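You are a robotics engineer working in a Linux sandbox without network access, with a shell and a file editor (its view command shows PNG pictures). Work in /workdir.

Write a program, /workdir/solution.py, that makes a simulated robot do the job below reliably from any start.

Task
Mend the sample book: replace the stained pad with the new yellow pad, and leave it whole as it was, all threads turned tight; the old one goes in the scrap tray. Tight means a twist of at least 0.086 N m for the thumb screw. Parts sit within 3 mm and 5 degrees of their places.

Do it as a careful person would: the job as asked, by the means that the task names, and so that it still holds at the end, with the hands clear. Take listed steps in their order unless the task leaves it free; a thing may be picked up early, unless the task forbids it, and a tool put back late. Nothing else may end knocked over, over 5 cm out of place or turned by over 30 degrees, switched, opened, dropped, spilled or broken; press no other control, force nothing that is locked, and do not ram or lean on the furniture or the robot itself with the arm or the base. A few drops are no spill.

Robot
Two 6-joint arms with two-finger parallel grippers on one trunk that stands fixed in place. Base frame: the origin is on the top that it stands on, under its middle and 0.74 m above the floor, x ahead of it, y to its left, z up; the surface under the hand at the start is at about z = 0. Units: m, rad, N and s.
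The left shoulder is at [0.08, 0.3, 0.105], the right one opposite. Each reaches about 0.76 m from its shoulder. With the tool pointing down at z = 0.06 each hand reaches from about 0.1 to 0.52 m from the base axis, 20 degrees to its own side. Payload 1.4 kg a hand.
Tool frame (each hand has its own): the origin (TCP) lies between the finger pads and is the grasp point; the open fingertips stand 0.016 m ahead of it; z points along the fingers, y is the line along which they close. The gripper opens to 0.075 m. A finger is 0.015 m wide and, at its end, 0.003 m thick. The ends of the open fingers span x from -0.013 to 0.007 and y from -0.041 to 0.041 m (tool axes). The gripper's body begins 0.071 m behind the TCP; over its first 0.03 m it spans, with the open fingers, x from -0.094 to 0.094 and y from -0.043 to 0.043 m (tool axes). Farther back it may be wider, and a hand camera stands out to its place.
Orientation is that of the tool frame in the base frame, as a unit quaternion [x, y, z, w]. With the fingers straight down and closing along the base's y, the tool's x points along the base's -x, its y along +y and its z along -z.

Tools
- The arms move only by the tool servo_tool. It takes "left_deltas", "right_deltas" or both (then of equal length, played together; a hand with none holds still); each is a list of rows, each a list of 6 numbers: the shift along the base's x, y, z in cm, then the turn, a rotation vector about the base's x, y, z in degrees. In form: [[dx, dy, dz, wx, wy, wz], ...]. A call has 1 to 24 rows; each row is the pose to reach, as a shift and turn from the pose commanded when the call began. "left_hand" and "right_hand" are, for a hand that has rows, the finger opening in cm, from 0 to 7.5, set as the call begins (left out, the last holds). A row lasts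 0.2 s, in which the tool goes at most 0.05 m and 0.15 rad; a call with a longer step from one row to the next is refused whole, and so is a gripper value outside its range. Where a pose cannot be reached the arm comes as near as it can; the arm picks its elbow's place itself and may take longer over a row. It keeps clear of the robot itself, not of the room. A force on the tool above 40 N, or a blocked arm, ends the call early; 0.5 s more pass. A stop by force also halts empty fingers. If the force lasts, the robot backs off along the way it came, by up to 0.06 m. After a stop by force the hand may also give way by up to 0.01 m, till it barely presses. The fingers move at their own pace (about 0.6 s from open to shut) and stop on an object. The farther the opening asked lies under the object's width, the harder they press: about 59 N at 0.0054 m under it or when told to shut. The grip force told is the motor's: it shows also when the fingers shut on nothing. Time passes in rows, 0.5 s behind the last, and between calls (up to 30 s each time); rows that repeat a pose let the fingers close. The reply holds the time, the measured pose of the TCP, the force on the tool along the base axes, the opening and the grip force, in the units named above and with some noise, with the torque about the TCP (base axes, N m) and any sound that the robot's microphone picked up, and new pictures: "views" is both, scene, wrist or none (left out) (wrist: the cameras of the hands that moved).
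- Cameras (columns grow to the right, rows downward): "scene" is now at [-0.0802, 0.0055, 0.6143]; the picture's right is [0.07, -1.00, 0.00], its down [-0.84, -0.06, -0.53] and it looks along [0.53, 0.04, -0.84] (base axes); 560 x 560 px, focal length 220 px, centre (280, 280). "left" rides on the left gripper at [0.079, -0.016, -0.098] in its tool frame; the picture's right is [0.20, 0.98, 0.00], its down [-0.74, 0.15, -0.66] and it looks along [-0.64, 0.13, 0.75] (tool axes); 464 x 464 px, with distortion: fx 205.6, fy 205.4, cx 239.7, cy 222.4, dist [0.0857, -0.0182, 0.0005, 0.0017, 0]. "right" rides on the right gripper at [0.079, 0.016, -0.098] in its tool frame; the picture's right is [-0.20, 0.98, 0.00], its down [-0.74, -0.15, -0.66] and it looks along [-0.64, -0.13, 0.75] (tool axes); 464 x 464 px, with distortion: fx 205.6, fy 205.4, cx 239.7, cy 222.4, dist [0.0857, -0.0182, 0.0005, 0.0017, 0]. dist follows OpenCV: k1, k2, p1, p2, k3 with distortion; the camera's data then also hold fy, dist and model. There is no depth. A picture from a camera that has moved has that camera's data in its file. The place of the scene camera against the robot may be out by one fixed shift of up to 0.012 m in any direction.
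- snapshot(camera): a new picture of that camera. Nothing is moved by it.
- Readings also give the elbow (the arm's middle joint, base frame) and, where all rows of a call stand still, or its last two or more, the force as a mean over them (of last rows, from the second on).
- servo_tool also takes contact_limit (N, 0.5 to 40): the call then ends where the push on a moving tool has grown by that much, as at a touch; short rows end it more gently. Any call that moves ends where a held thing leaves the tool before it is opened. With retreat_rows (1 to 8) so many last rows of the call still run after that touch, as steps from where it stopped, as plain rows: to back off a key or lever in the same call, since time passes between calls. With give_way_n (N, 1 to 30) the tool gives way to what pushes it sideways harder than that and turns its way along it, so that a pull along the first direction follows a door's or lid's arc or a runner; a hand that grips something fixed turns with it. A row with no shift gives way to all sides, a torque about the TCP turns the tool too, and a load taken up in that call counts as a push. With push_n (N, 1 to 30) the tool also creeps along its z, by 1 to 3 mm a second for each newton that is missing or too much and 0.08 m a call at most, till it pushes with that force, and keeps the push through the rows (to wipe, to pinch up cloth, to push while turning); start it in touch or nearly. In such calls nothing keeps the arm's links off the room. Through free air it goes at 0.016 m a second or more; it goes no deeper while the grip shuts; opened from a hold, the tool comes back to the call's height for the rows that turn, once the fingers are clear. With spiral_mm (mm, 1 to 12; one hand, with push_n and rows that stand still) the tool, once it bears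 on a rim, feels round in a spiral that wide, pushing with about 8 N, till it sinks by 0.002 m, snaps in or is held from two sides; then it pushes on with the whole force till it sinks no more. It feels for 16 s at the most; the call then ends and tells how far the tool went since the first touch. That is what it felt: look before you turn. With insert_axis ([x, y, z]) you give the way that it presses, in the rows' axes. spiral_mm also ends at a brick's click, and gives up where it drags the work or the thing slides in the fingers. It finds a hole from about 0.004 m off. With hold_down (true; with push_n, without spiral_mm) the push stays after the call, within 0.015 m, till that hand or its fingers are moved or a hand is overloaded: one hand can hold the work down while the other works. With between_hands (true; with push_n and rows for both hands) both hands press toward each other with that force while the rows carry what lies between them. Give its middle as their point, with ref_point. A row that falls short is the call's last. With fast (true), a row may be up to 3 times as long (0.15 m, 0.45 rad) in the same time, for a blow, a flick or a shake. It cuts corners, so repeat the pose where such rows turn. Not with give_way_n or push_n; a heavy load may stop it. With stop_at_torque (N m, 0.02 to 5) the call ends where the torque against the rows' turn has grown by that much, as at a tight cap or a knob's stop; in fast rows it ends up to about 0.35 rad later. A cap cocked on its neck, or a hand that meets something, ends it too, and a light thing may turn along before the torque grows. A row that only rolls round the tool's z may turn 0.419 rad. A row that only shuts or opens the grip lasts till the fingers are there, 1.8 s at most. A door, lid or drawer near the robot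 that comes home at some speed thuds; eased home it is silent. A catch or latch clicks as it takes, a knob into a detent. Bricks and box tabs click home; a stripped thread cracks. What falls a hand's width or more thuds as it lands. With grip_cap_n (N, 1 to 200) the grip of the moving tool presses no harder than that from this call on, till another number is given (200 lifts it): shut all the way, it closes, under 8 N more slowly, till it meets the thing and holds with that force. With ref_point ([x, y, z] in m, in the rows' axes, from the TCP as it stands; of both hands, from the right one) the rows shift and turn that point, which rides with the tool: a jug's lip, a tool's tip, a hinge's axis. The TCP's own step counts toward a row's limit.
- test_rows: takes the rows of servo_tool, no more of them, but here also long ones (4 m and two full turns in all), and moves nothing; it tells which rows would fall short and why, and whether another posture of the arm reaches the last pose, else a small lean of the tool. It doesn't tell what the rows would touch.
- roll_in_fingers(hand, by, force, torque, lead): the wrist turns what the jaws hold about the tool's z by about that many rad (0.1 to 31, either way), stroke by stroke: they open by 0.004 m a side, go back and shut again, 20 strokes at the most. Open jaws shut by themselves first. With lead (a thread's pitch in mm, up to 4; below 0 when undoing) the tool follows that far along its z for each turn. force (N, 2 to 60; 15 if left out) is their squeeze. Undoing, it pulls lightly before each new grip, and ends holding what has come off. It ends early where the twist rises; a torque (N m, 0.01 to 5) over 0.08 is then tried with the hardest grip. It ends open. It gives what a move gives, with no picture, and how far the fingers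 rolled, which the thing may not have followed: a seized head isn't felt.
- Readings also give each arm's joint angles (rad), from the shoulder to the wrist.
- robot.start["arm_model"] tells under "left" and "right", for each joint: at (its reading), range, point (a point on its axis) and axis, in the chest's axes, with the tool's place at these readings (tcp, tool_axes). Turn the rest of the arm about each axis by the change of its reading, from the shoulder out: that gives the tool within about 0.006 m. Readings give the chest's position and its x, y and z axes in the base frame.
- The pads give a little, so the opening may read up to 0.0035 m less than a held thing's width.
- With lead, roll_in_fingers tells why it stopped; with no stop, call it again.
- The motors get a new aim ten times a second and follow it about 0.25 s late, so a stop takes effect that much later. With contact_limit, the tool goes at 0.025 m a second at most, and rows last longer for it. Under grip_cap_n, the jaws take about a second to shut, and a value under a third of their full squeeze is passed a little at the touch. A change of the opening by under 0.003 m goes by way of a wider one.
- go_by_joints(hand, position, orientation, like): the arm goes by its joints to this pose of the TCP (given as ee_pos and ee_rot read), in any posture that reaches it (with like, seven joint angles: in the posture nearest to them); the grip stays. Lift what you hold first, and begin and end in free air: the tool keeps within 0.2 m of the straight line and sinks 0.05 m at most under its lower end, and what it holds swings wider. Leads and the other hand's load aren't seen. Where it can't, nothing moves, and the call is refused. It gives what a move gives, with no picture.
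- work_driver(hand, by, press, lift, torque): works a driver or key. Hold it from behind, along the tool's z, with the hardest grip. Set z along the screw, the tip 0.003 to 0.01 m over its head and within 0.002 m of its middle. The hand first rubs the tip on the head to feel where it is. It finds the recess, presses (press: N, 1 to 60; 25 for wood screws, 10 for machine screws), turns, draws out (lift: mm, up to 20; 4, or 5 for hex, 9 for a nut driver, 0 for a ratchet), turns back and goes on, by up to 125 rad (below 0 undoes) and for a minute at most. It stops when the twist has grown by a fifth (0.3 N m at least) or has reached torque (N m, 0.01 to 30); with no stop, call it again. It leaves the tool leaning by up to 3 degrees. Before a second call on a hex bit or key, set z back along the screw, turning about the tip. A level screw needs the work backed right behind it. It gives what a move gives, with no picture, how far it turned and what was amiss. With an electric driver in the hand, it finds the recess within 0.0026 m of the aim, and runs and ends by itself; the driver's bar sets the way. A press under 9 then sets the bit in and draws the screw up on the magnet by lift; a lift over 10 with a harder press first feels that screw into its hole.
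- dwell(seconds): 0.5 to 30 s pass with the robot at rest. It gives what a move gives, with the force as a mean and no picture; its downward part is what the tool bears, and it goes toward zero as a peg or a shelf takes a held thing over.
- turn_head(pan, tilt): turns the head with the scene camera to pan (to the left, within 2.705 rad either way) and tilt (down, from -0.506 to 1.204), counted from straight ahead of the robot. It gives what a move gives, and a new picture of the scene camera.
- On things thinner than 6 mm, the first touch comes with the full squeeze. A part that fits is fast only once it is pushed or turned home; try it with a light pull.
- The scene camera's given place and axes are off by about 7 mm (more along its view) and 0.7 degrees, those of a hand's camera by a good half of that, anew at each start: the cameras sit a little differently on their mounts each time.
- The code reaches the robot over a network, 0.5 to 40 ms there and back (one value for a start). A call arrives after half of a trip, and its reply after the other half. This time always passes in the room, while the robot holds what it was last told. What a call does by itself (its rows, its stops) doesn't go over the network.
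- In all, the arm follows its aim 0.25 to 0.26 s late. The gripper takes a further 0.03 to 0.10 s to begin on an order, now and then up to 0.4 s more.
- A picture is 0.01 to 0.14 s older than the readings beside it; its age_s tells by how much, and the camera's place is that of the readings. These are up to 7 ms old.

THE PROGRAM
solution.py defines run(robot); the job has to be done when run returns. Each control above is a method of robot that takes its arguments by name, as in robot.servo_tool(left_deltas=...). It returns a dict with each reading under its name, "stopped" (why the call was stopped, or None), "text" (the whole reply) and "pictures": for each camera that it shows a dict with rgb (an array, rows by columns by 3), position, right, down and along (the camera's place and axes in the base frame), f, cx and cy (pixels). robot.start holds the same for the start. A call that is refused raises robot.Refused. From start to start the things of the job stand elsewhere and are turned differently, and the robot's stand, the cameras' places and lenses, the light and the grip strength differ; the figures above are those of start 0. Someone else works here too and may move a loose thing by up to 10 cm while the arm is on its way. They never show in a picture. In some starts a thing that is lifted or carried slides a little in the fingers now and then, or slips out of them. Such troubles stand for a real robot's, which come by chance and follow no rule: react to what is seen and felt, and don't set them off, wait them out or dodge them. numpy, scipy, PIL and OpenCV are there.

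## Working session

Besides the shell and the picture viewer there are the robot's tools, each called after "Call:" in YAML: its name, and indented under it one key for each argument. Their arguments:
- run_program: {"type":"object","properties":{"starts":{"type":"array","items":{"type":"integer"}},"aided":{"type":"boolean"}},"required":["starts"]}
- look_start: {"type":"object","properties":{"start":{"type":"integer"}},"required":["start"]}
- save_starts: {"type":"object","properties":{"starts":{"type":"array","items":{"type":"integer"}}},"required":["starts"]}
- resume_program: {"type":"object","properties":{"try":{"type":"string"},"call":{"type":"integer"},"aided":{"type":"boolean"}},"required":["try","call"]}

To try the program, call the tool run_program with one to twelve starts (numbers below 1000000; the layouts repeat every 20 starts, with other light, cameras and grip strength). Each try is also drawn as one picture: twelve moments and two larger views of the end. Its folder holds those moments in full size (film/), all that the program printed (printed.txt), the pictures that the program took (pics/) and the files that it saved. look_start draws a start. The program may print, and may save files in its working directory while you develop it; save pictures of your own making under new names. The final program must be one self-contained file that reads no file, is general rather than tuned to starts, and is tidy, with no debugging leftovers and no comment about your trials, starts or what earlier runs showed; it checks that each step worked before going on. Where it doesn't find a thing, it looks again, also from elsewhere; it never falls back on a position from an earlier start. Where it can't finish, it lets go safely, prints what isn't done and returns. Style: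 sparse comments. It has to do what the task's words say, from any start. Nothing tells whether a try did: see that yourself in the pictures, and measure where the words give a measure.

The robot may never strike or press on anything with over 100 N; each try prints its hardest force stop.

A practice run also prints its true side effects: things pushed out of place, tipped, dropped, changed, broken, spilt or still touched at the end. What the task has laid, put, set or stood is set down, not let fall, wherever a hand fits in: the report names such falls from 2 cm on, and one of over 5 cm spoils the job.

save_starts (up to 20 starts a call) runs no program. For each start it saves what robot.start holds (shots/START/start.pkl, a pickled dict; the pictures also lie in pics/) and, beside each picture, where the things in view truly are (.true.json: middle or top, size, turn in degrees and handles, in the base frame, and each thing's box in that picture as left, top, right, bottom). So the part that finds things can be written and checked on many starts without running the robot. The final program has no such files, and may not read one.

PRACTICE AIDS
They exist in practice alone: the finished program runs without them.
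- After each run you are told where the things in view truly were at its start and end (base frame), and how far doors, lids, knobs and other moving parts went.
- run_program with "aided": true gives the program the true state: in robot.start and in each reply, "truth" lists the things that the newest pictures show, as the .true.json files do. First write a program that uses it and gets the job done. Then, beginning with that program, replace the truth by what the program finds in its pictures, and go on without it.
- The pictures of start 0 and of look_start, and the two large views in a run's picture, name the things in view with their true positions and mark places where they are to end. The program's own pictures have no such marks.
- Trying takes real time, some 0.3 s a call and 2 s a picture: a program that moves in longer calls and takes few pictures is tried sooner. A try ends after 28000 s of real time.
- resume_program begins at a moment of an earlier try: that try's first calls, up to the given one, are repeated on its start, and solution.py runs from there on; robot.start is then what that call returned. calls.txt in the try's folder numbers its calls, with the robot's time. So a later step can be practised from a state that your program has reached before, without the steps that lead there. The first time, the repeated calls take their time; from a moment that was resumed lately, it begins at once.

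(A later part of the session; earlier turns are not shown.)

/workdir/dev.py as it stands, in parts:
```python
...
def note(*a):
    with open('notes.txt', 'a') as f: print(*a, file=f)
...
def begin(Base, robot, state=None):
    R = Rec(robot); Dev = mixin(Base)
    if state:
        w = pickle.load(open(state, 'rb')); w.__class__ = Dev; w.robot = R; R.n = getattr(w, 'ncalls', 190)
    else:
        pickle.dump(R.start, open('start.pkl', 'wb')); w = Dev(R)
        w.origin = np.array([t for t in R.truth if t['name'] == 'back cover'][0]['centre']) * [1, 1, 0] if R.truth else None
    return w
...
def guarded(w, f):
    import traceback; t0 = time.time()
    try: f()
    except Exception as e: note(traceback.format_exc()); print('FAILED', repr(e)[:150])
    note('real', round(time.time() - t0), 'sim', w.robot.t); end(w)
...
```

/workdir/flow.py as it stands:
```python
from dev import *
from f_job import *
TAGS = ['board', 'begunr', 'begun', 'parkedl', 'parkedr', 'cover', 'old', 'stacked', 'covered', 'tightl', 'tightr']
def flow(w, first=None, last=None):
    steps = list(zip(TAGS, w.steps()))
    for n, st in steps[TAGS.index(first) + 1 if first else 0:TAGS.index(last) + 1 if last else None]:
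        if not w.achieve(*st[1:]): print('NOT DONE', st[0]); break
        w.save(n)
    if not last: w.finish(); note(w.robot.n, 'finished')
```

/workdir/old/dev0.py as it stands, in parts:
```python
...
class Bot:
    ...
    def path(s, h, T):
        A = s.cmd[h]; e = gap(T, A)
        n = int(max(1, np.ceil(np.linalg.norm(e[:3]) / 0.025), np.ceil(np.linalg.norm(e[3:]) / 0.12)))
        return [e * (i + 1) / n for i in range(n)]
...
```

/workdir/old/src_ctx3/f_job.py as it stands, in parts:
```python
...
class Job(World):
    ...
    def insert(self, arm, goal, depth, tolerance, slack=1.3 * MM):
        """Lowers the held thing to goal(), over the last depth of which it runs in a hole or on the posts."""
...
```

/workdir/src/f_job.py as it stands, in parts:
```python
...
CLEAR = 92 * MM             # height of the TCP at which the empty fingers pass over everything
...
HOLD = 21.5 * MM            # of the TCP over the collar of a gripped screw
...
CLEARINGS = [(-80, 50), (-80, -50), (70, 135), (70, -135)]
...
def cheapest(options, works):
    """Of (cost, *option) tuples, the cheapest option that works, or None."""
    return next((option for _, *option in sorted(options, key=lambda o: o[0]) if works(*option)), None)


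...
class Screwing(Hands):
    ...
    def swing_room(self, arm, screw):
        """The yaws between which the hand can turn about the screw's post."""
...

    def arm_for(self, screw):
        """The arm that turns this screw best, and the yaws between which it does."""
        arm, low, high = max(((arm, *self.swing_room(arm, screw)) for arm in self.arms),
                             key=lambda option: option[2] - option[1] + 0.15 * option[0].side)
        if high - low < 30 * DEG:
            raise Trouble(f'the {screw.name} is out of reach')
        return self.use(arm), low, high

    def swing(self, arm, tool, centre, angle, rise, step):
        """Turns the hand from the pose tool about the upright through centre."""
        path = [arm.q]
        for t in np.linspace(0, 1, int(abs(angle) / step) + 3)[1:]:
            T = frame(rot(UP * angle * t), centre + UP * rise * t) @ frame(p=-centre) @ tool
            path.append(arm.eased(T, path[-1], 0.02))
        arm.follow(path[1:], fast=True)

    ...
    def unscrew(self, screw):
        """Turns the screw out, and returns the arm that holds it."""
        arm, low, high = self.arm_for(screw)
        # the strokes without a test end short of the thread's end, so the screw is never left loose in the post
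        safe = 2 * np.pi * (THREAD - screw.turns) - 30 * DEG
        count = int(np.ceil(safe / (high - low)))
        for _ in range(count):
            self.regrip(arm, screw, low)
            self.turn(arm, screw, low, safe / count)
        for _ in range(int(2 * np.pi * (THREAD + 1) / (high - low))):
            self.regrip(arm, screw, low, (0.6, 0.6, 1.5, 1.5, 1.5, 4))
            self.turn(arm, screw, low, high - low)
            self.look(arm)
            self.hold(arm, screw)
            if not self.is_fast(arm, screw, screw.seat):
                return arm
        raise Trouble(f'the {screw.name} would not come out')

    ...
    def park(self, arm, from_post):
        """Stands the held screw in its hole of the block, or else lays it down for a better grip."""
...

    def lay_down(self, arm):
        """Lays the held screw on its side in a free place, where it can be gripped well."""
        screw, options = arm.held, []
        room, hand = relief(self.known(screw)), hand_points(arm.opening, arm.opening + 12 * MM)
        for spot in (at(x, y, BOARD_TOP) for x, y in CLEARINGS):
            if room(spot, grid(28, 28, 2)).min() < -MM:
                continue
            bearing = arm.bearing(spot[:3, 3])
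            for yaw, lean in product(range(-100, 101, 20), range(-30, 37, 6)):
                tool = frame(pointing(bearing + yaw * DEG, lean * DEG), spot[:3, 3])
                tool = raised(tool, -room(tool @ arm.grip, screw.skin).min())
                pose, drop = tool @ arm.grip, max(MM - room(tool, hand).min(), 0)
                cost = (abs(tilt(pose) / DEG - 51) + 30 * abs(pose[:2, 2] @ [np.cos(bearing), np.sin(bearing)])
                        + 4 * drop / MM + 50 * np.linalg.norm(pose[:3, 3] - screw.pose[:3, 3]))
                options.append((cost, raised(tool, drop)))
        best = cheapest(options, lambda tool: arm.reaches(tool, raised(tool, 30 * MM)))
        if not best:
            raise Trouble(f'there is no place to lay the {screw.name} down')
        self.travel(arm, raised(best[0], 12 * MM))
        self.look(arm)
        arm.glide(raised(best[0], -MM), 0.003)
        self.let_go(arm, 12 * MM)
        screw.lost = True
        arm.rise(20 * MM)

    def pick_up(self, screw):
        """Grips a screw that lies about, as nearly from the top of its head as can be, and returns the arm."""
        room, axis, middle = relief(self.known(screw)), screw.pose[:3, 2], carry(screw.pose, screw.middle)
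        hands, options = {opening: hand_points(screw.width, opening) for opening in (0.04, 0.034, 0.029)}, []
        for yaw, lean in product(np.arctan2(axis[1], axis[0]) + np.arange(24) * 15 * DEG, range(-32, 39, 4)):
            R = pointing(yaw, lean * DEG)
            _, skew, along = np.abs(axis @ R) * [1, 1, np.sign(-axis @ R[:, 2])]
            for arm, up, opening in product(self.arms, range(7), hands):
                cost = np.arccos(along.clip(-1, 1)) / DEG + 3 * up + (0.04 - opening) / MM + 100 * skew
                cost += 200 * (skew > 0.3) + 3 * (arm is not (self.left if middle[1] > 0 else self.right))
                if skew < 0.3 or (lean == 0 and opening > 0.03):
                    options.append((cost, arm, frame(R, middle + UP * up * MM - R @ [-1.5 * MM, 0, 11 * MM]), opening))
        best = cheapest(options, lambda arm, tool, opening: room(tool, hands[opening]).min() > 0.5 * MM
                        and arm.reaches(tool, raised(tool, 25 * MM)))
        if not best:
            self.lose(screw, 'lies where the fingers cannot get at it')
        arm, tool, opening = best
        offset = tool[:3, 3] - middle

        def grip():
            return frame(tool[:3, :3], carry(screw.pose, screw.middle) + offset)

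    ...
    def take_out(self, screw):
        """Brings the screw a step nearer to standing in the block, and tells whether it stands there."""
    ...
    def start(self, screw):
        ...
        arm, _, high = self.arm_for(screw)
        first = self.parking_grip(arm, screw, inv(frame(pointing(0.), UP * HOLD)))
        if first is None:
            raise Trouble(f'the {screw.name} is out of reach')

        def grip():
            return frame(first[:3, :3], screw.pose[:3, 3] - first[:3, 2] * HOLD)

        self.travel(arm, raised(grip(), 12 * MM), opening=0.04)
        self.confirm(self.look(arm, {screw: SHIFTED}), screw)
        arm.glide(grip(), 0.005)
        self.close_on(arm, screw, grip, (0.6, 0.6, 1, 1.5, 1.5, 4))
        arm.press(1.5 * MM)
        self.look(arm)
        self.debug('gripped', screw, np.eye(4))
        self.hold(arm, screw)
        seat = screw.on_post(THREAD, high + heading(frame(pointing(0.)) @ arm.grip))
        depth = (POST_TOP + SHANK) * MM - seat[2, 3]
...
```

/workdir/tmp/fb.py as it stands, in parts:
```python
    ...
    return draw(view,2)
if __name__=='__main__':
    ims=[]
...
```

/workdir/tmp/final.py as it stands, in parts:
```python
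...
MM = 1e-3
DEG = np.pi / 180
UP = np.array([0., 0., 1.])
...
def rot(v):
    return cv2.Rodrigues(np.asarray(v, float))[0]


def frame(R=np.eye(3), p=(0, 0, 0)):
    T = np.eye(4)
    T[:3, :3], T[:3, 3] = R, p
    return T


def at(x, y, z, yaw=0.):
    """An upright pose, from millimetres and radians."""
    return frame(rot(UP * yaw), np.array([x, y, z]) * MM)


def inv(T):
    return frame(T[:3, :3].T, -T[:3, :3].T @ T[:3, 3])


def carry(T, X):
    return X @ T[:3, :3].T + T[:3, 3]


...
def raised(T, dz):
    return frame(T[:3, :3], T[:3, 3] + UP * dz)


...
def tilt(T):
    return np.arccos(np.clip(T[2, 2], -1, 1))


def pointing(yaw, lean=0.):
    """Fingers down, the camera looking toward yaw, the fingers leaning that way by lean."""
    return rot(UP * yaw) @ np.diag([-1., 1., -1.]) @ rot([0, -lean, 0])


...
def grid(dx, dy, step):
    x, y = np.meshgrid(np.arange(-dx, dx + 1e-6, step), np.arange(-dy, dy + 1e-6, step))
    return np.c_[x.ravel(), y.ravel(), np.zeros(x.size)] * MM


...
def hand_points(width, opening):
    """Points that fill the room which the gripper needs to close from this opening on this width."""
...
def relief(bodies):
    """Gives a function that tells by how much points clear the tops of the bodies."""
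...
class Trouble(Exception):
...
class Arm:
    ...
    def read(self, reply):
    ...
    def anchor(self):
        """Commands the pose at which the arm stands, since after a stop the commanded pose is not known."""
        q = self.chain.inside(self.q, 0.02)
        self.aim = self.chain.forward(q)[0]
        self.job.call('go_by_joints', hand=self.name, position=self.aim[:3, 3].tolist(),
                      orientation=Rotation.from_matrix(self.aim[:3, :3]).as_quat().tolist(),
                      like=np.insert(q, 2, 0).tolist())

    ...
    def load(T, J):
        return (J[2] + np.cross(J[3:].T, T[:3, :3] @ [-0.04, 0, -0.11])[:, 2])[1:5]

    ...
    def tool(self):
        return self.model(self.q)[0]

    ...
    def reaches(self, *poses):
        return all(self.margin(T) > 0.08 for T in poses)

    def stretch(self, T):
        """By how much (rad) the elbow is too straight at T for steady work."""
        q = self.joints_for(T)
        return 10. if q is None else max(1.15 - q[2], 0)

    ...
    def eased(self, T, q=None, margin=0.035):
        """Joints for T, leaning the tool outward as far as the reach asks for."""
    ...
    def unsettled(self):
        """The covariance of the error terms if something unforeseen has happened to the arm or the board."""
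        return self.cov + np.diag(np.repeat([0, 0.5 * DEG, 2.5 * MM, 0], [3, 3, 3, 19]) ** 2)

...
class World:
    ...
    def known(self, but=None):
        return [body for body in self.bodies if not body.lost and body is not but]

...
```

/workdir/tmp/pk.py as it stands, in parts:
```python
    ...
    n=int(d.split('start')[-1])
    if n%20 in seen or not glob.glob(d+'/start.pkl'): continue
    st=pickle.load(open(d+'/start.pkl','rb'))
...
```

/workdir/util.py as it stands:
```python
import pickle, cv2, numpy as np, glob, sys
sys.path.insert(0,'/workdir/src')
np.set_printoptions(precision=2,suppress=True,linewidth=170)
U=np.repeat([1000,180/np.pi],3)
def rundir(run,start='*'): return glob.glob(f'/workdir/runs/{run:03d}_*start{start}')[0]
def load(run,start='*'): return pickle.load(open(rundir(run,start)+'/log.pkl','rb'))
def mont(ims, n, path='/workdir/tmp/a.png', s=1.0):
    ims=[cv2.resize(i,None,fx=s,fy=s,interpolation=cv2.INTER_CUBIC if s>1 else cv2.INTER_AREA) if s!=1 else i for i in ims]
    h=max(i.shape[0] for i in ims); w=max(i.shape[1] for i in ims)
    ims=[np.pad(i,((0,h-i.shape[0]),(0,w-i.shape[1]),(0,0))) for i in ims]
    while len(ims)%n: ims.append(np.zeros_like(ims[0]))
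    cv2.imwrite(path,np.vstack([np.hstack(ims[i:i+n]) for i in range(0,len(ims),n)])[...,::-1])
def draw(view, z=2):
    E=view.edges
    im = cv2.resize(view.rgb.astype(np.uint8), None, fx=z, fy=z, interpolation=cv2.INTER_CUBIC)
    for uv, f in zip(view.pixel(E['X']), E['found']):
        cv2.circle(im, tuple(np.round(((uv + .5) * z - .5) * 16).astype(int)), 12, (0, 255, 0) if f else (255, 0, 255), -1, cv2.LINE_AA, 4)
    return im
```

View /workdir/tmp/a.png

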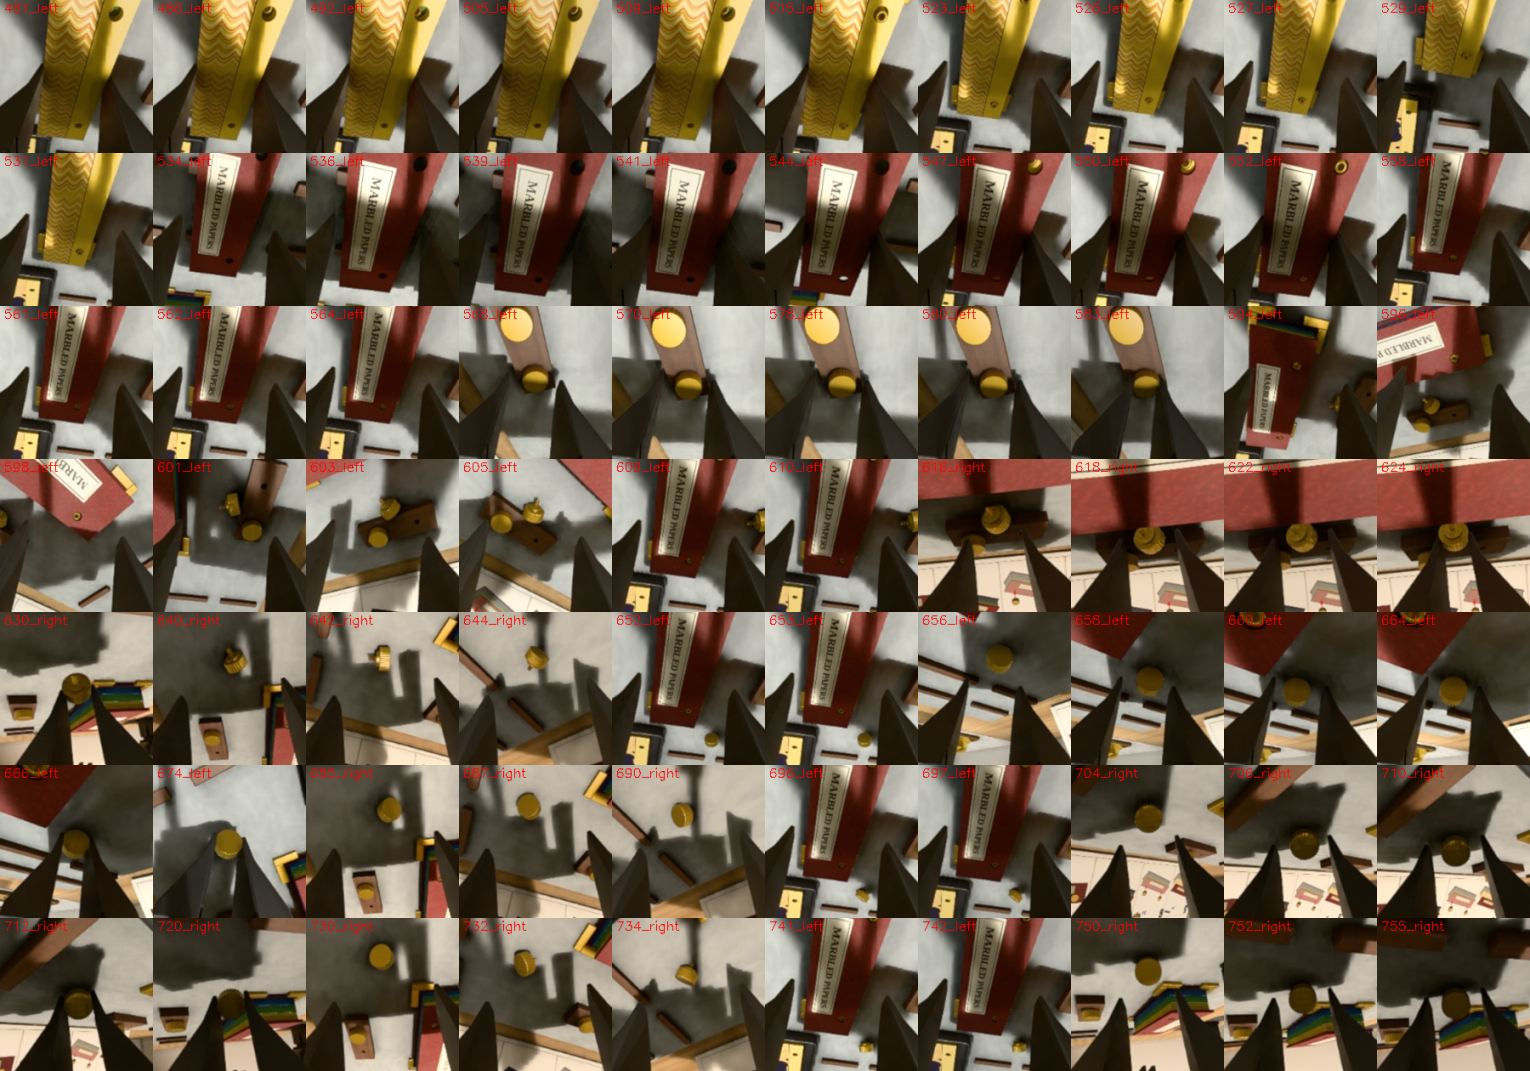

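Call:
run_program:
  starts: [304]
  aided: true

```text
start 304: the program ran to its end; ended at 1144 s after 715 calls; force stops 0; side effects: none; picture: runs/036_start304/film.png
truly, at the start (base frame, m): blue pad middle [0.332, 0.073, 0.02], turned -90.0 degrees; green pad middle [0.332, 0.073, 0.029], turned -90.0 degrees; yellow pad middle [0.272, 0.298, 0.025], turned -90.0 degrees; titled cover middle [0.332, 0.073, 0.045], turned -90.0 degrees; thumb screw middle [0.347, 0.128, 0.049], turned -90.0 degrees; thumb screw middle [0.347, 0.018, 0.049], turned -90.0 degrees; stained pad middle [0.332, 0.073, 0.038], turned -90.0 degrees; scrap tray top [0.277, -0.152, 0.016], turned -90.0 degrees; scrap tray middle [0.277, -0.152, 0.023], turned -90.0 degrees; grey work board middle [0.357, 0.073, 0.012], turned -90.0 degrees; back cover middle [0.332, 0.073, 0.029], turned -90.0 degrees; rag tray middle [0.387, -0.582, 0.007], turned -90.0 degrees; blue paste cloth middle [0.282, -0.57, 0.027], its own corners [[0.344, -0.57, 0.015], [0.302, -0.646, 0.006], [0.351, -0.604, 0.006], [0.242, -0.479, 0.001]], 20% lying open; leaflet middle [0.641, 0.073, 0.133], turned -90.0 degrees; yellow duster middle [0.514, -0.593, 0.024], its own corners [[0.421, -0.565, 0.007], [0.455, -0.615, 0.006], [0.565, -0.671, 0.006], [0.52, -0.492, 0.016]], 25% lying open
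truly, at the end (base frame, m): blue pad middle [0.332, 0.073, 0.02], turned -90.0 degrees; green pad middle [0.332, 0.073, 0.029], turned -90.0 degrees; yellow pad middle [0.332, 0.073, 0.038], turned -90.0 degrees; titled cover middle [0.333, 0.073, 0.045], turned -90.0 degrees; thumb screw middle [0.347, 0.128, 0.049], turned 12.0 degrees; thumb screw middle [0.347, 0.018, 0.049], turned 12.0 degrees; stained pad middle [0.278, -0.151, 0.021], turned -90.0 degrees; scrap tray top [0.277, -0.152, 0.016], turned -90.0 degrees; blue paste cloth middle [0.282, -0.57, 0.027], its own corners [[0.344, -0.57, 0.015], [0.302, -0.646, 0.006], [0.351, -0.604, 0.006], [0.242, -0.479, 0.001]], 20% lying open; scrap tray middle [0.277, -0.152, 0.023], turned -90.0 degrees; rag tray middle [0.387, -0.582, 0.007], turned -90.0 degrees; back cover middle [0.332, 0.073, 0.029], turned -90.0 degrees; grey work board middle [0.357, 0.073, 0.012], turned -90.0 degrees; yellow duster middle [0.514, -0.593, 0.024], its own corners [[0.421, -0.565, 0.007], [0.455, -0.615, 0.006], [0.565, -0.671, 0.006], [0.52, -0.492, 0.016]], 25% lying open; leaflet middle [0.641, 0.073, 0.133], turned -90.0 degrees
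Trouble: the left thumb screw slipped out of the fingers.
```

```bash
cd /workdir && cp old/final_035.py solution.py; grep -h -E "HUNT (left|right)|picked up" runs/03[046]_*/notes.txt runs/02[67]_*/notes.txt | sed 's/  */ /g; s/\[ /[/g' | cut -c1-150 | head -80
```

```text
115 HUNT left thumb screw [39.67 44.82 22.81] tilt 90 head -5 ev 1479/1881 true ([39, 44, 23], 179.0, 90)
129 picked up, slant 82 skew 0.00 [36.38 44.91 22.81 22.83 87.47 16.27] true ([39, 45, 23], 175.0, 90)
152 HUNT left thumb screw [70.23 134.83 20.03] tilt 52 head 79 ev 1546/1955 true ([70, 135, 20], 236.0, 49)
169 picked up, slant -16 skew -0.00 [69.14 132.16 18.49 -34.45 45.13 78.37] true ([70, 135, 20], 236.0, 49)
179 HUNT left thumb screw [65.35 132.84 20.03] tilt 52 head 141 ev 1826/2227 true ([65, 133, 20], 216.0, 49)
193 picked up, slant -16 skew -0.00 [66.81 131.01 18.49 -61.02 7.42 106.82] true ([65, 133, 20], 217.0, 49)
215 HUNT left thumb screw [64.71 125.6 20.03] tilt 52 head 58 ev 1554/1901 true ([65, 126, 20], 133.0, 49)
231 picked up, slant -16 skew -0.00 [62.85 123.52 18.49 -16.21 54.26 77.04] true ([64, 126, 20], 134.0, 49)
646 HUNT right thumb screw [110. -24. 26.5] tilt 0 head 0 ev 1805/1905 true ([110, -25, 27], 150.0, 0)
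610 HUNT right thumb screw [110. -24. 26.5] tilt 0 head 0 ev 1808/1975 true ([109, -25, 27], 157.0, 0)
212 HUNT right thumb screw [65.18 -34.82 22.81] tilt 90 head 34 ev 1504/1771 true ([65, -35, 23], 214.0, 90)
230 picked up, slant -70 skew 0.00 [61.7 -37.28 22.81 -14.95 91.03 38. ] true ([65, -35, 23], 214.0, 90)
254 HUNT right thumb screw [72.88 -131.16 20.03] tilt 52 head -111 ev 1487/1932 true ([73, -132, 20], 16.0, 49)
284 picked up, slant -16 skew 0.00 [73.18 -128.87 18.49 50.93 31.4 -98.33] true ([72, -131, 20], 16.0, 49)
113 HUNT left thumb screw [14.82 54.72 53.7 ] tilt 0 head 140 ev 1998/2361 true ([16, 55, 54], 151.0, 0)
487 HUNT left thumb screw [21.79 64.25 55.03] tilt 52 head 57 ev 2130/2288 true ([23, 64, 54], 36.0, 47)
501 picked up, slant -16 skew -0.00 [21.05 63.22 53.49 -24. 48.96 57.71] true ([23, 64, 54], 36.0, 47)
536 HUNT left thumb screw [110. 24. 26.5] tilt 0 head 0 ev 1829/2015 true ([110, 24, 27], 220.0, 0)
222 HUNT right thumb screw [63.2 -48.72 22.81] tilt 90 head -61 ev 1437/1701 true ([63, -49, 23], 121.0, 90)
271 picked up, slant -54 skew -0.00 [61.84 -46.26 22.81 37.17 88.05 -58.69] true ([64, -49, 23], 119.0, 90)
293 HUNT right thumb screw [68.15 -131.35 20.03] tilt 52 head -58 ev 1317/1628 true ([68, -132, 20], 130.0, 49)
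322 picked up, slant -16 skew -0.00 [66.4 -129.47 18.49 34.97 39.48 -30.73] true ([68, -132, 20], 130.0, 49)
693 HUNT right thumb screw [116. -62.57 22.81] tilt 90 head 133 ev 1245/1555 true ([116, -62, 23], -43.0, 90)
722 picked up, slant -58 skew -0.00 [117.04 -64.51 22.81 -92.61 79.38 121.39] true ([117, -62, 23], -44.0, 90)
747 HUNT right thumb screw [71.69 -133.39 20.03] tilt 52 head -91 ev 1440/1754 true ([72, -134, 20], 34.0, 48)
784 picked up, slant -16 skew 0.00 [70.69 -129.91 18.49 46.44 29.17 -60.95] true ([71, -134, 20], 34.0, 49)
620 HUNT left thumb screw [51.71 60.51 22.5 ] tilt 180 head -2 ev 1003/1271 true ([52, 60, 23], 122.0, 180)
640 picked up, slant -156 skew -0.00 [51.99 60.57 25. 3.54 179.97 -0. ] true ([52, 61, 23], 122.0, 180)
661 HUNT left thumb screw [69.08 122.58 22.5 ] tilt 180 head -31 ev 1199/1799 true ([69, 123, 23], 199.0, 180)
674 picked up, slant -144 skew 0.00 [67.41 121.19 25. 48.74 173.28 0. ] true ([68, 123, 23], 200.0, 180)
699 HUNT left thumb screw [76.96 134.09 22.81] tilt 90 head -104 ev 946/1487 true ([77, 133, 23], 76.0, 90)
726 picked up, slant -62 skew 0.00 [77.68 137.28 22.81 81.68 57.53 -76.35] true ([77, 133, 23], 76.0, 90)
750 HUNT left thumb screw [69.13 132.8 20.02] tilt 52 head -118 ev 1163/1810 true ([69, 132, 20], 63.0, 49)
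767 picked up, slant -24 skew 0.00 [70.08 134.32 18.48 46.46 52.22 -139.53] true ([69, 132, 20], 63.0, 49)
463 HUNT left thumb screw [44.23 45.52 20.03] tilt 52 head 172 ev 815/969 true ([35, 45, 26], -34.0, 111)
480 picked up, slant -56 skew -0.00 [47.27 45.38 18.49 -77.28 8.83 159.3 ] true ([35, 46, 26], -30.0, 112)
502 HUNT left thumb screw [68.11 143.87 22.81] tilt 90 head -97 ev 1162/1654 true ([68, 143, 23], 262.0, 90)
535 picked up, slant -62 skew -0.00 [67.94 146.82 22.81 76.34 61.98 -70.65] true ([67, 143, 23], 262.0, 90)
557 HUNT left thumb screw [-75.46 49.05 20.03] tilt 52 head 174 ev 1519/1961 true ([-76, 49, 20], 219.0, 49)
573 picked up, slant -16 skew 0.00 [-73.99 48.08 18.49 -71.44 -5.73 144.5 ] true ([-76, 49, 20], 219.0, 49)
```

```bash
cd /workdir && sed -n '/^class Clue/,$p' src/c_vision.py; grep -n "^def \|^class " src/c_vision.py
```

```text
class Clue:
    """How much each pixel of a picture has a thing's colour where the other bodies have not, from -1 to 1."""

    def __init__(self, view, others, thing):
        self.view, self.thing, self.own = view, thing, thing.solids[0].stuff
        rays = view.ray(np.dstack(np.meshgrid(*map(np.arange, view.size))).astype(float))
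        depth, behind, _ = cast(view.pose[:3, 3], rays, others)
        self.spots = view.pose[:3, 3] + rays * np.minimum(depth, 9)[..., None]
        board = np.vstack([view.shade[behind == STUFF['board']], SHADES[STUFF['board']]])
        red, yellow, light = np.moveaxis(view.shade - np.percentile(board, [30, 30, 80], 0).diagonal(), -1, 0)
        fade = (0.11 - light).clip(0.1)         # colours pale toward the brightness of the lit board
        if self.own == STUFF['red']:
            proof, alike = ((red - yellow / 2) / fade - 0.8) / 0.3, ['red']
        else:
            proof = np.minimum(yellow / fade - np.where(behind == STUFF['table'], 2.5, 1.9), red / fade + 0.3) / 0.5
            alike = ['yellow', 'brass', 'punch']
        blind = np.isin(behind, [-1, STUFF['hand'], *(STUFF[name] for name in alike)])
        self.proof = proof.clip(-1, 1) * (cv2.dilate(blind.astype(np.uint8), np.ones((3, 3))) == 0)

    def evidence(self, pose):
        """The pixels that the thing would cover at this pose."""
        corners = [carry(pose, solid.corners) for solid in self.thing.solids]
        shapes = [cv2.convexHull((self.view.pixel(X).clip(-500, 1000) * 16).astype(np.int32)) for X in corners]
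        ends = np.vstack(shapes)[:, 0] // 16
        (x0, y0), (x1, y1) = ends.min(0).clip(0, self.view.size - 1), (ends.max(0) + 2).clip(1, self.view.size)
        mask = np.zeros((y1 - y0, x1 - x0), np.uint8)
        for solid, shape in zip(self.thing.solids, shapes):
            cv2.fillConvexPoly(mask, shape - np.int32([x0, y0]) * 16, int(solid.stuff == self.own), shift=4)
        in_front = self.spots[y0:y1, x0:x1, 2] > corners[0][:, 2].max()
        return self.proof[y0:y1, x0:x1][(mask > 0) & ~in_front]


def settle(thing, pose, room):
    """The pose in which the thing comes to rest from this one."""
    for limit in (0.2, 0.2, 0.1, 0.05):
        middle = frame(p=carry(pose, thing.middle))
        x, y, _ = carry(inv(middle) @ pose, thing.skin).T
        dz, *turn = linprog([1, 0, 0], -np.c_[np.ones(len(x)), y, -x], room(pose, thing.skin),
                            bounds=[(None, None), (-limit, limit), (-limit, limit)]).x
        pose = middle @ frame(rot([*turn, 0]), UP * dz) @ inv(middle) @ pose
    return pose


def hunt(clues, thing, room, places, luck):
    """The pose that covers most of the thing's colour: one of the places, or one that lies on the other bodies."""
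    if isinstance(thing, Screw):
        rocking, attitudes = 0.4, [(0, 180), (0, 0), *product(range(0, 360, 20), (25, 51, 90))]
    else:
        rocking, attitudes = 0.2, product(range(-70, 71, 10), (0,))
    attitudes = [rot(UP * yaw * DEG) @ rot([0, tip * DEG, 0]) for yaw, tip in attitudes]

    def worth(pose):
        return sum(clue.evidence(pose).sum() for clue in clues)

    def rated(R, middle):
        pose = frame(R, middle - R @ thing.middle)
        pose = raised(pose, -room(pose, thing.skin).min())
        unsteady = -0.995 < R[2, 2] < -0.35
        return worth(pose) * (1 - 8 * carry(pose, thing.middle)[2]) * (1 - 0.1 * unsteady), pose

    def climb(found, size, rocking):
        for _ in range(12):
            d = luck.normal(size=5) * size * (luck.random(5) < 0.6)
            R, middle = found[1][:3, :3], carry(found[1], thing.middle)
            other = rated(rot(d[2:] * [rocking, rocking, 0.4]) @ R, middle + np.r_[d[:2], 0] * thing.width / 3)
            found = other if other[0] > found[0] else found
        return found

    def best(found, count):
        return sorted(found, key=lambda f: -f[0])[:count]

    spots = np.vstack([clue.spots[cv2.erode(clue.proof, np.ones((3, 3))) > 0.5] for clue in clues])
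    spots = spots[np.linalg.norm(spots - thing.pose[:3, 3], axis=1) < 0.3]
    if not len(spots):
        return None
    found = best([rated(attitudes[k % len(attitudes)], spot) for k, spot in enumerate(luck.choice(spots, 700))], 8)
    for size in (1, 0.7, 0.5):
        found = best([climb(f, size, rocking) for f in found], 8)
    found += [climb(climb(rated(R, carry(found[0][1], thing.middle)), 0.4, 0), 0.25, 0) for R in attitudes]
    for size, keep in zip(np.geomspace(0.5, 0.04, 20), np.geomspace(24, 3, 20).astype(int)):
        found = [climb(f, size, rocking) for f in best(found, keep)]
    rivals = [(worth(pose), pose) for _, pose in found]
    rivals += [(1.04 * worth(pose), pose) for pose in (settle(thing, pose, room) for _, pose in found)]
    rivals += [(1.06 * worth(frame(p=shift) @ pose), pose) for pose in places for shift in grid(2, 2, 1)]
    return best(rivals, 1)[0][1]
10:class View:
49:def sample(image, uv):
57:def pick(edges, which):
61:def cast(eye, rays, bodies):
75:def relief(bodies):
88:def outline(view, bodies, wanted, step=3., margin=2.5):
116:def seek(view, E, reach):
146:def slopes(view, E, pivot):
152:def solve(J, r, weight, info, pull, scale):
162:def agreement(view, E, uv, normals):
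169:def thin(E, most):
173:def swing_camera(view, bodies, wanted, turn):
185:def fit(view, cov, bodies, wanted, riding=(), swing=0., stages=WIDE):
236:def best_fit(view, bodies, wanted, riding, ways):
255:def far_edge(view, bodies, screw, axis):
271:def find_bore(view, mouth):
282:def finger_edges(view, opening):
294:def find_mount(shots, told):
321:def sweep(view, backdrop, bodies, poses, shifts):
336:class Clue:
368:def settle(thing, pose, room):
379:def hunt(clues, thing, room, places, luck):
```

```bash
cd /workdir && cat > tmp/map.py <<'EOF'
import glob,sys
d=sys.argv[1]
fs=sorted((f for f in glob.glob(d+'/pics/*.png') if not f.split('/')[-1].startswith('000')),key=lambda f:int(f.split('/')[-1].split('_')[0]))
calls=[l.split() for l in open(d+'/calls.txt')]
snaps=[c for c in calls if c[3] in ('snapshot','turn_head')]
print(len(fs),len(snaps))
a,b=map(int,sys.argv[2:4])
for f,c in zip(fs,snaps):
    if a<=int(f.split('/')[-1].split('_')[0])<=b: print(f.split('/')[-1],c[0],c[1],end=' | ')
EOF
python tmp/map.py runs/035_start304 575 760; echo; sed -n 548,575p runs/035_start304/calls.txt | tr '\n' ';'; grep CHECK runs/036_start304/notes.txt; grep -E "HUNT|picked|TROUBLE" runs/036_start304/notes.txt | cut -c1-150
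```

```text
386 386
578_left.png 527 810.5 | 580_left.png 529 811.8 | 583_left.png 532 815.1 | 594_left.png 542 834.2 | 596_left.png 544 838.5 | 598_left.png 546 842.7 | 601_left.png 549 851.8 | 603_left.png 551 856.1 | 605_left.png 553 860.2 | 609_left.png 556 868.9 | 610_left.png 557 869.3 | 616_right.png 563 886.5 | 618_right.png 565 889.5 | 622_right.png 569 892.5 | 624_right.png 571 894.4 | 630_right.png 577 909.1 | 640_right.png 586 923.1 | 642_right.png 588 927.2 | 644_right.png 590 931.3 | 652_left.png 598 948.6 | 653_left.png 599 949.0 | 656_left.png 602 954.9 | 658_left.png 604 958.2 | 660_left.png 606 959.4 | 664_left.png 609 961.6 | 666_left.png 611 963.7 | 674_left.png 619 980.3 | 685_right.png 630 1004.9 | 687_right.png 632 1009.1 | 690_right.png 634 1013.1 | 696_left.png 640 1028.6 | 697_left.png 641 1028.9 | 704_right.png 648 1044.4 | 706_right.png 650 1047.5 | 710_right.png 654 1050.6 | 712_right.png 656 1052.4 | 720_right.png 663 1066.9 | 730_right.png 673 1082.0 | 732_right.png 675 1086.3 | 734_right.png 677 1090.5 | 741_left.png 684 1107.2 | 742_left.png 685 1107.7 | 750_right.png 692 1124.7 | 752_right.png 694 1128.0 | 755_right.png 697 1130.2 | 757_right.png 699 1132.0 | 
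548 851.8 s servo_tool;549 851.8 s snapshot;550 856.1 s servo_tool;551 856.1 s snapshot;552 860.2 s servo_tool;553 860.2 s snapshot;554 867.4 s servo_tool;555 868.9 s servo_tool;556 868.9 s snapshot;557 869.3 s snapshot;558 872.4 s servo_tool;559 876.9 s servo_tool;560 881.5 s servo_tool;561 884.2 s servo_tool;562 886.5 s servo_tool;563 886.5 s snapshot;564 889.5 s servo_tool;565 889.5 s snapshot;566 890.7 s servo_tool;567 891.6 s servo_tool;568 892.5 s servo_tool;569 892.5 s snapshot;570 894.3 s servo_tool;571 894.4 s snapshot;572 897.2 s servo_tool;573 899.7 s servo_tool;574 904.3 s servo_tool;575 906.8 s servo_tool;0 CHECKPOINT board t=0
8 CHECKPOINT begunr t=14
18 CHECKPOINT begun t=32
154 CHECKPOINT parkedl t=260
247 CHECKPOINT parkedr t=430
276 CHECKPOINT cover t=480
312 CHECKPOINT old t=541
331 CHECKPOINT overn t=577
355 CHECKPOINT stacked t=602
378 CHECKPOINT overc t=638
394 CHECKPOINT covered t=654
422 CHECKPOINT overl t=693
449 CHECKPOINT inl t=719
531 CHECKPOINT tightl t=862
559 CHECKPOINT overr t=903
627 CHECKPOINT inr t=990
712 CHECKPOINT tightr t=1136
104 TROUBLE Trouble('the left thumb screw slipped out of the fingers')
113 HUNT left thumb screw [14.82 54.72 53.7 ] tilt 0 head 140 ev 1998/2361 true ([16, 55, 54], 151.0, 0)
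```

```bash
cd /workdir && cat > solution.py <<'EOF'
import sys; sys.path.insert(0, '/workdir')
from flow import *
def run(robot):
    w = begin(Job, robot, rundir(36, 304) + '/state_covered.pkl')
    w.robot.n = 0
    def f():
        for a in w.arms:
            a.route = []; a.read(robot.start); a.anchor(); a.away = False; a.cov = a.unsettled()
        s = w.screws[0]; s.lost = True; s.pose = at(70, -135, 20)
        keep = w.parking_grip
        def pg(arm, screw, grip):
            T = keep(arm, screw, grip); note(w.robot.n, 'PARKGRIP', arm.name, None if T is None else tilt(T @ grip) / DEG, 'grip', grip[:3, 3] * 1000, grip[:3, 2]); return T
        w.parking_grip = pg
        for k in range(5):
            try:
                if w.take_out(s): break
            except Trouble as t: note(w.robot.n, 'TROUBLE', t)
        del w.parking_grip
    guarded(w, f)
EOF
```

```text
(no output)
```

Call:
resume_program:
  try: "035_start304"
  call: 583
  aided: true

```text
start 304: the program ran to its end; ended at 1322 s after 221 calls; force stops 0; side effects: none; picture: runs/037_start304/film.png
truly, at the start (base frame, m): blue pad middle [0.332, 0.073, 0.02], turned -90.0 degrees; green pad middle [0.332, 0.073, 0.029], turned -90.0 degrees; yellow pad middle [0.272, 0.298, 0.025], turned -90.0 degrees; titled cover middle [0.332, 0.073, 0.045], turned -90.0 degrees; thumb screw middle [0.347, 0.128, 0.049], turned -90.0 degrees; thumb screw middle [0.347, 0.018, 0.049], turned -90.0 degrees; stained pad middle [0.332, 0.073, 0.038], turned -90.0 degrees; scrap tray top [0.277, -0.152, 0.016], turned -90.0 degrees; scrap tray middle [0.277, -0.152, 0.023], turned -90.0 degrees; grey work board middle [0.357, 0.073, 0.012], turned -90.0 degrees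; back cover middle [0.332, 0.073, 0.029], turned -90.0 degrees; rag tray middle [0.387, -0.582, 0.007], turned -90.0 degrees; blue paste cloth middle [0.282, -0.57, 0.027], its own corners [[0.344, -0.57, 0.015], [0.302, -0.646, 0.006], [0.351, -0.604, 0.006], [0.242, -0.479, 0.001]], 20% lying open; leaflet middle [0.641, 0.073, 0.133], turned -90.0 degrees; yellow duster middle [0.514, -0.593, 0.024], its own corners [[0.421, -0.565, 0.007], [0.455, -0.615, 0.006], [0.565, -0.671, 0.006], [0.52, -0.492, 0.016]], 25% lying open
truly, at the end (base frame, m): blue pad middle [0.332, 0.073, 0.021], turned -90.0 degrees; green pad middle [0.332, 0.073, 0.03], turned -90.0 degrees; yellow pad middle [0.331, 0.073, 0.039], turned -90.0 degrees; titled cover middle [0.331, 0.073, 0.045], turned -90.0 degrees; thumb screw middle [0.398, -0.052, 0.02], turned 34.0 degrees; thumb screw middle [0.441, 0.05, 0.027], turned 70.0 degrees; stained pad middle [0.278, -0.151, 0.021], turned -90.0 degrees; scrap tray top [0.277, -0.152, 0.016], turned -90.0 degrees; grey work board middle [0.357, 0.073, 0.012], turned -90.0 degrees; back cover middle [0.331, 0.073, 0.029], turned -90.0 degrees; scrap tray middle [0.277, -0.152, 0.023], turned -90.0 degrees; leaflet middle [0.641, 0.073, 0.133], turned -90.0 degrees
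```

```bash
cd /workdir && cp solution.py tmp/resume304.py; cp old/final_035.py solution.py; d=$(ls -d runs/* | tail -1); echo $d; grep -v " look " $d/notes.txt | sed 's/  */ /g; s/\[ /[/g' | cut -c1-170
```

```text
runs/037_start304
10 HUNT left thumb screw [70.82 -134.94 22.81] tilt 90 head 109 ev 1095/1643 true ([70, -134, 23], -68.0, 90)
15 book [-1.08 -0.2 0.16 0.1 -0.06 0.31] true ([-1, 0, 29], 0.0, 0)
30 picked up, slant -63 skew 0.00 [71.37 -138.11 22.81 -81.1 63.71 86.35] true ([70, -134, 23], -70.0, 90)
32 PARKGRIP left None grip [-9.33 -0. 15.21] [0.89 0. -0.46]
53 HUNT left thumb screw [69.65 -132.15 20.03] tilt 52 head -128 ev 1454/1979 true ([69, -133, 20], 56.0, 49)
59 book [-1.68 0.32 0.52 0.33 0.39 0.24] true ([-1, 0, 29], 0.0, 0)
76 picked up, slant -17 skew 0.00 [69.67 -129.87 18.5 50.56 57.19 -156. ] true ([68, -132, 20], 59.0, 49)
78 PARKGRIP right None grip [-3.87 -0. 19.28] [0.29 0. -0.96]
97 HUNT left thumb screw [64. -126.61 20.03] tilt 52 head -68 ev 1357/1789 true ([63, -127, 20], 123.0, 49)
104 book [-1.63 0.05 0.46 0.22 0.4 0.33] true ([-1, 0, 29], 0.0, 0)
120 picked up, slant -16 skew 0.00 [62.31 -124.6 18.49 35.49 40.39 -48.85] true ([63, -127, 20], 121.0, 49)
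123 PARKGRIP right None grip [-3.72 -0. 17.82] [0.28 0. -0.96]
141 HUNT left thumb screw [65.34 -125.99 20.03] tilt 52 head -62 ev 1346/1792 true ([65, -126, 20], 124.0, 49)
147 book [-1.69 0.22 0.46 0.24 0.54 0.29] true ([-1, 0, 29], 0.0, 0)
166 picked up, slant -16 skew -0.00 [63.45 -124.07 18.49 30.02 45.06 -53.21] true ([65, -126, 20], 125.0, 49)
168 PARKGRIP right None grip [-2.74 0. 18.59] [0.27 -0. -0.96]
187 HUNT left thumb screw [66.51 -125.39 20.03] tilt 52 head -65 ev 1398/1817 true ([66, -126, 20], 123.0, 49)
192 book [-1.55 0.28 0.59 0.38 0.27 0.25] true ([-1, 0, 29], 0.0, 0)
206 picked up, slant -16 skew -0.00 [64.84 -123.25 18.49 34.47 41.05 -46.47] true ([66, -126, 20], 123.0, 49)
211 PARKGRIP right None grip [-3.56 0. 18.81] [0.28 -0. -0.96]
real 355 sim 1321.8
```

```bash
cd /workdir && cat > tmp/rec.py <<'EOF'
"""kinematic dry run of the recovery of a dropped screw"""
import sys; sys.path.insert(0,'/workdir')
from off import *
from multiprocessing import Pool
class R:
    start=pickle.load(open(rundir(27,27)+'/start.pkl','rb')); Refused=Exception
class Done(Exception): pass
class Dry(Job):
    def debug(s,*a): pass
    def use(s,arm): return arm
    def look(s,*a,**k): pass
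    def put(s,arm,T):
        arm.q=arm.eased(T)
        if arm.held: arm.held.pose=arm.tool@arm.grip
    def travel(s,arm,T,height=CLEAR,**k): arm.eased(raised(T,max(height-T[2,3],0))); s.put(arm,T)
    def close_on(s,arm,thing,pose,*a): s.put(arm,pose()); arm.opening=thing.width
    def offer(s,*a): raise Done
    def let_go(s,arm,*a):
        sc=arm.held; arm.held=None; t=tilt(sc.pose)/DEG; ax=sc.pose[:3,2]
        lie(s,sc,carry(sc.pose,sc.middle)[:2],np.arctan2(ax[1],ax[0])+s.luck.normal()*.15,51 if t<72 else 90 if t<135 else 180)
def lie(J,sc,xy,yaw,tip):
    Rm=rot(UP*yaw)@rot([0,tip*DEG,0]); pose=frame(Rm,np.r_[xy,0.05]-Rm@sc.middle)
    sc.pose=raised(pose,-relief(J.known(sc))(pose,sc.skin).min()); sc.holder=None
def trial(job):
    (x,y),seed=job; rng=np.random.default_rng(seed)
    J=Dry(R()); J.base=inv(at(x,y,0))
    for a in J.arms: a.glide=lambda T,*k,a=a,**kw: J.put(a,T); a.rise=lambda d,*k,a=a,**kw: J.put(a,raised(a.tool,d))
    i=seed%2; sc=J.screws[i]; o=J.screws[1-i]; o.pose,o.holder=o.hole,None
    while True:
        xy=np.array([rng.uniform(-110,160),rng.uniform(-170,170)]) if seed%4>1 else np.array([rng.uniform(30,160),rng.normal(45-90*i,40)])
        tip=rng.choice([51,90,90,180]); lie(J,sc,xy*MM,rng.uniform(0,6.28),tip)
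        if carry(sc.pose,sc.skin)[:,2].min()<13*MM and carry(sc.pose,sc.skin)[:,2].min()>11*MM: break
    story=[]
    for k in range(8):
        try:
            sc.lost=False; t=tilt(sc.pose)/DEG; p=sc.pose[:2,3]/MM
            arm=J.pick_up(sc); story.append(f'{t:.0f}@{p[0]:.0f},{p[1]:.0f}{arm.name[0]}{np.arctan2(-arm.grip[0,2],-arm.grip[2,2])/DEG:.0f}')
            J.park(arm,False)
        except Done: return k+1,(x,y),i,story
        except Trouble as e: return 99,(x,y),i,story+[f'{t:.0f}@{p[0]:.0f},{p[1]:.0f}',str(e)[-40:]]
    return 50,(x,y),i,story
if __name__=='__main__':
    n=int(sys.argv[1]); L=[(332,23),(332,-27),(332,73),(282,123),(332,123),(282,23)]
    with Pool() as p: out=p.map(trial,[(l,s+1000*k) for k,l in enumerate(L) for s in range(n)],1)
    from collections import Counter
    print(sorted(Counter(o[0] for o in out).items()))
    for o in out:
        if o[0]>4: print(*o[:3],*o[3][:6])
EOF
nproc; export OMP_NUM_THREADS=1 OPENBLAS_NUM_THREADS=1; time timeout 560 python tmp/rec.py 12
```

```text
2
[(1, 16), (2, 30), (3, 16), (4, 1), (50, 7), (99, 2)]
99 (332, 23) 1 51@142,-29  lies where the fingers cannot get at it
99 (282, 123) 0 90@138,8  lies where the fingers cannot get at it
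50 (332, 123) 1 51@37,-25l43 51@75,-131r-15 51@63,-123r-15 51@62,-123r-15 51@63,-123r-15 51@63,-123r-15
50 (332, 123) 1 180@-82,-101r-144 90@-79,-50r-66 51@-84,-49r-23 51@-91,-43r-19 51@-91,-42r-19 51@-90,-42r-15
50 (332, 123) 1 90@151,-56r-54 51@67,-129r-15 51@63,-123r-15 51@62,-123r-15 51@63,-123r-15 51@63,-123r-15
50 (332, 123) 0 90@147,-72l-54 51@73,-129r-15 51@63,-123r-15 51@62,-123r-15 51@63,-123r-15 51@63,-123r-15
50 (332, 123) 0 180@72,-41r-144 90@70,-134l-62 51@73,-130r-15 51@62,-123r-15 51@63,-123r-15 51@63,-123r-15
50 (332, 123) 1 180@75,-55r-144 90@70,-134l-62 51@73,-130r-15 51@62,-123r-15 51@63,-123r-15 51@63,-123r-15
50 (332, 123) 1 90@-101,128l-54 51@-77,56r-15 51@-67,-54r-15 51@-66,-54r-15 51@-67,-54r-15 51@-67,-55r-15
real	1m11.662s
user	2m16.621s
sys	0m4.629s
```

```bash
cd /workdir && python - <<'EOF'
p='src/f_job.py'; s=open(p).read()
old=s[s.index("    def arm_for(self, screw):"):s.index("    def swing(self, arm, tool")]
new='''    def arm_for(self, screw):
        """The arm that turns this screw best, and the yaws between which it does."""
        arm, low, high = max(((arm, *self.swing_room(arm, screw)) for arm in self.arms),
                             key=lambda option: option[2] - option[1] + 0.15 * option[0].side)
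        if high - low < 30 * DEG:
            raise Trouble(f'the {screw.name} is out of reach')
        return arm, low, high

'''
s=s.replace(old,new)
old="""        arm, low, high = self.arm_for(screw)
        # the strokes without"""
new="""        arm, low, high = self.arm_for(screw)
        self.use(arm)
        # the strokes without"""
assert old in s; s=s.replace(old,new)
old="""        self.travel(arm, raised(grip(), 12 * MM), opening=0.04)
"""
new="""        self.travel(self.use(arm), raised(grip(), 12 * MM), opening=0.04)
"""
assert old in s; s=s.replace(old,new)
old="""        arm, low, high = self.arm_for(screw)
        free, twists"""
new="""        arm, low, high = self.arm_for(screw)
        self.use(arm)
        free, twists"""
assert old in s; s=s.replace(old,new)

old=s[s.index("    def lay_down(self, arm):"):s.index("        best = cheapest(options, lambda tool: arm.reaches(tool, raised(tool, 30 * MM)))")]
new='''    def lay_down(self, arm):
        """Lays the held screw on its side in a free place, where the arm that turns it can grip it well."""
        screw, options, taker = arm.held, [], self.arm_for(arm.held)[0]
        room, hand = relief(self.known(screw)), hand_points(arm.opening, arm.opening + 12 * MM)
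        for spot in (at(x, y, BOARD_TOP) for x, y in CLEARINGS):
            if room(spot, grid(28, 28, 2)).min() < -MM:
                continue
            bearing = taker.bearing(spot[:3, 3])
            strain = 40 * taker.stretch(frame(pointing(bearing), spot[:3, 3] + UP * HOLD))
            for yaw, lean in product(range(-100, 101, 20), range(-30, 37, 6)):
                tool = frame(pointing(arm.bearing(spot[:3, 3]) + yaw * DEG, lean * DEG), spot[:3, 3])
                tool = raised(tool, -room(tool @ arm.grip, screw.skin).min())
                pose, drop = tool @ arm.grip, max(MM - room(tool, hand).min(), 0)
                cost = (abs(tilt(pose) / DEG - 51) + 30 * abs(pose[:2, 2] @ [np.cos(bearing), np.sin(bearing)])
                        + 4 * drop / MM + 50 * np.linalg.norm(pose[:3, 3] - screw.pose[:3, 3]) + strain)
                options.append((cost, raised(tool, drop)))
'''
s=s.replace(old,new)
old="""        hands, options = {opening: hand_points(screw.width, opening) for opening in (0.04, 0.034, 0.029)}, []
"""
new="""        hands = {opening: hand_points(screw.width, opening) for opening in (0.04, 0.034, 0.029)}
        options, taker = [], self.arm_for(screw)[0]
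"""
assert old in s; s=s.replace(old,new)
old="""                cost += 200 * (skew > 0.3) + 3 * (arm is not (self.left if middle[1] > 0 else self.right))
"""
new="""                cost += 200 * (skew > 0.3) + 40 * (arm is not taker)
"""
assert old in s; s=s.replace(old,new)
open(p,'w').write(s)
EOF
grep -n "arm_for" src/*.py; export OMP_NUM_THREADS=1 OPENBLAS_NUM_THREADS=1; time timeout 560 python tmp/rec.py 60
```

```text
src/f_job.py:247:    def arm_for(self, screw):
src/f_job.py:311:        arm, low, high = self.arm_for(screw)
src/f_job.py:382:        screw, options, taker = arm.held, [], self.arm_for(arm.held)[0]
src/f_job.py:410:        options, taker = [], self.arm_for(screw)[0]
src/f_job.py:457:        arm, _, high = self.arm_for(screw)
src/f_job.py:497:        arm, low, high = self.arm_for(screw)
[(1, 57), (2, 204), (3, 93), (99, 6)]
99 (332, 23) 1 51@142,-29  lies where the fingers cannot get at it
99 (332, -27) 1 90@135,-12  lies where the fingers cannot get at it
99 (332, 73) 0 90@143,-14  lies where the fingers cannot get at it
99 (282, 123) 0 90@138,8  lies where the fingers cannot get at it
99 (282, 123) 0 51@-41,41  lies where the fingers cannot get at it
99 (282, 23) 1 51@-12,97  lies where the fingers cannot get at it
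real	8m11.589s
user	15m12.566s
sys	0m15.768s
```

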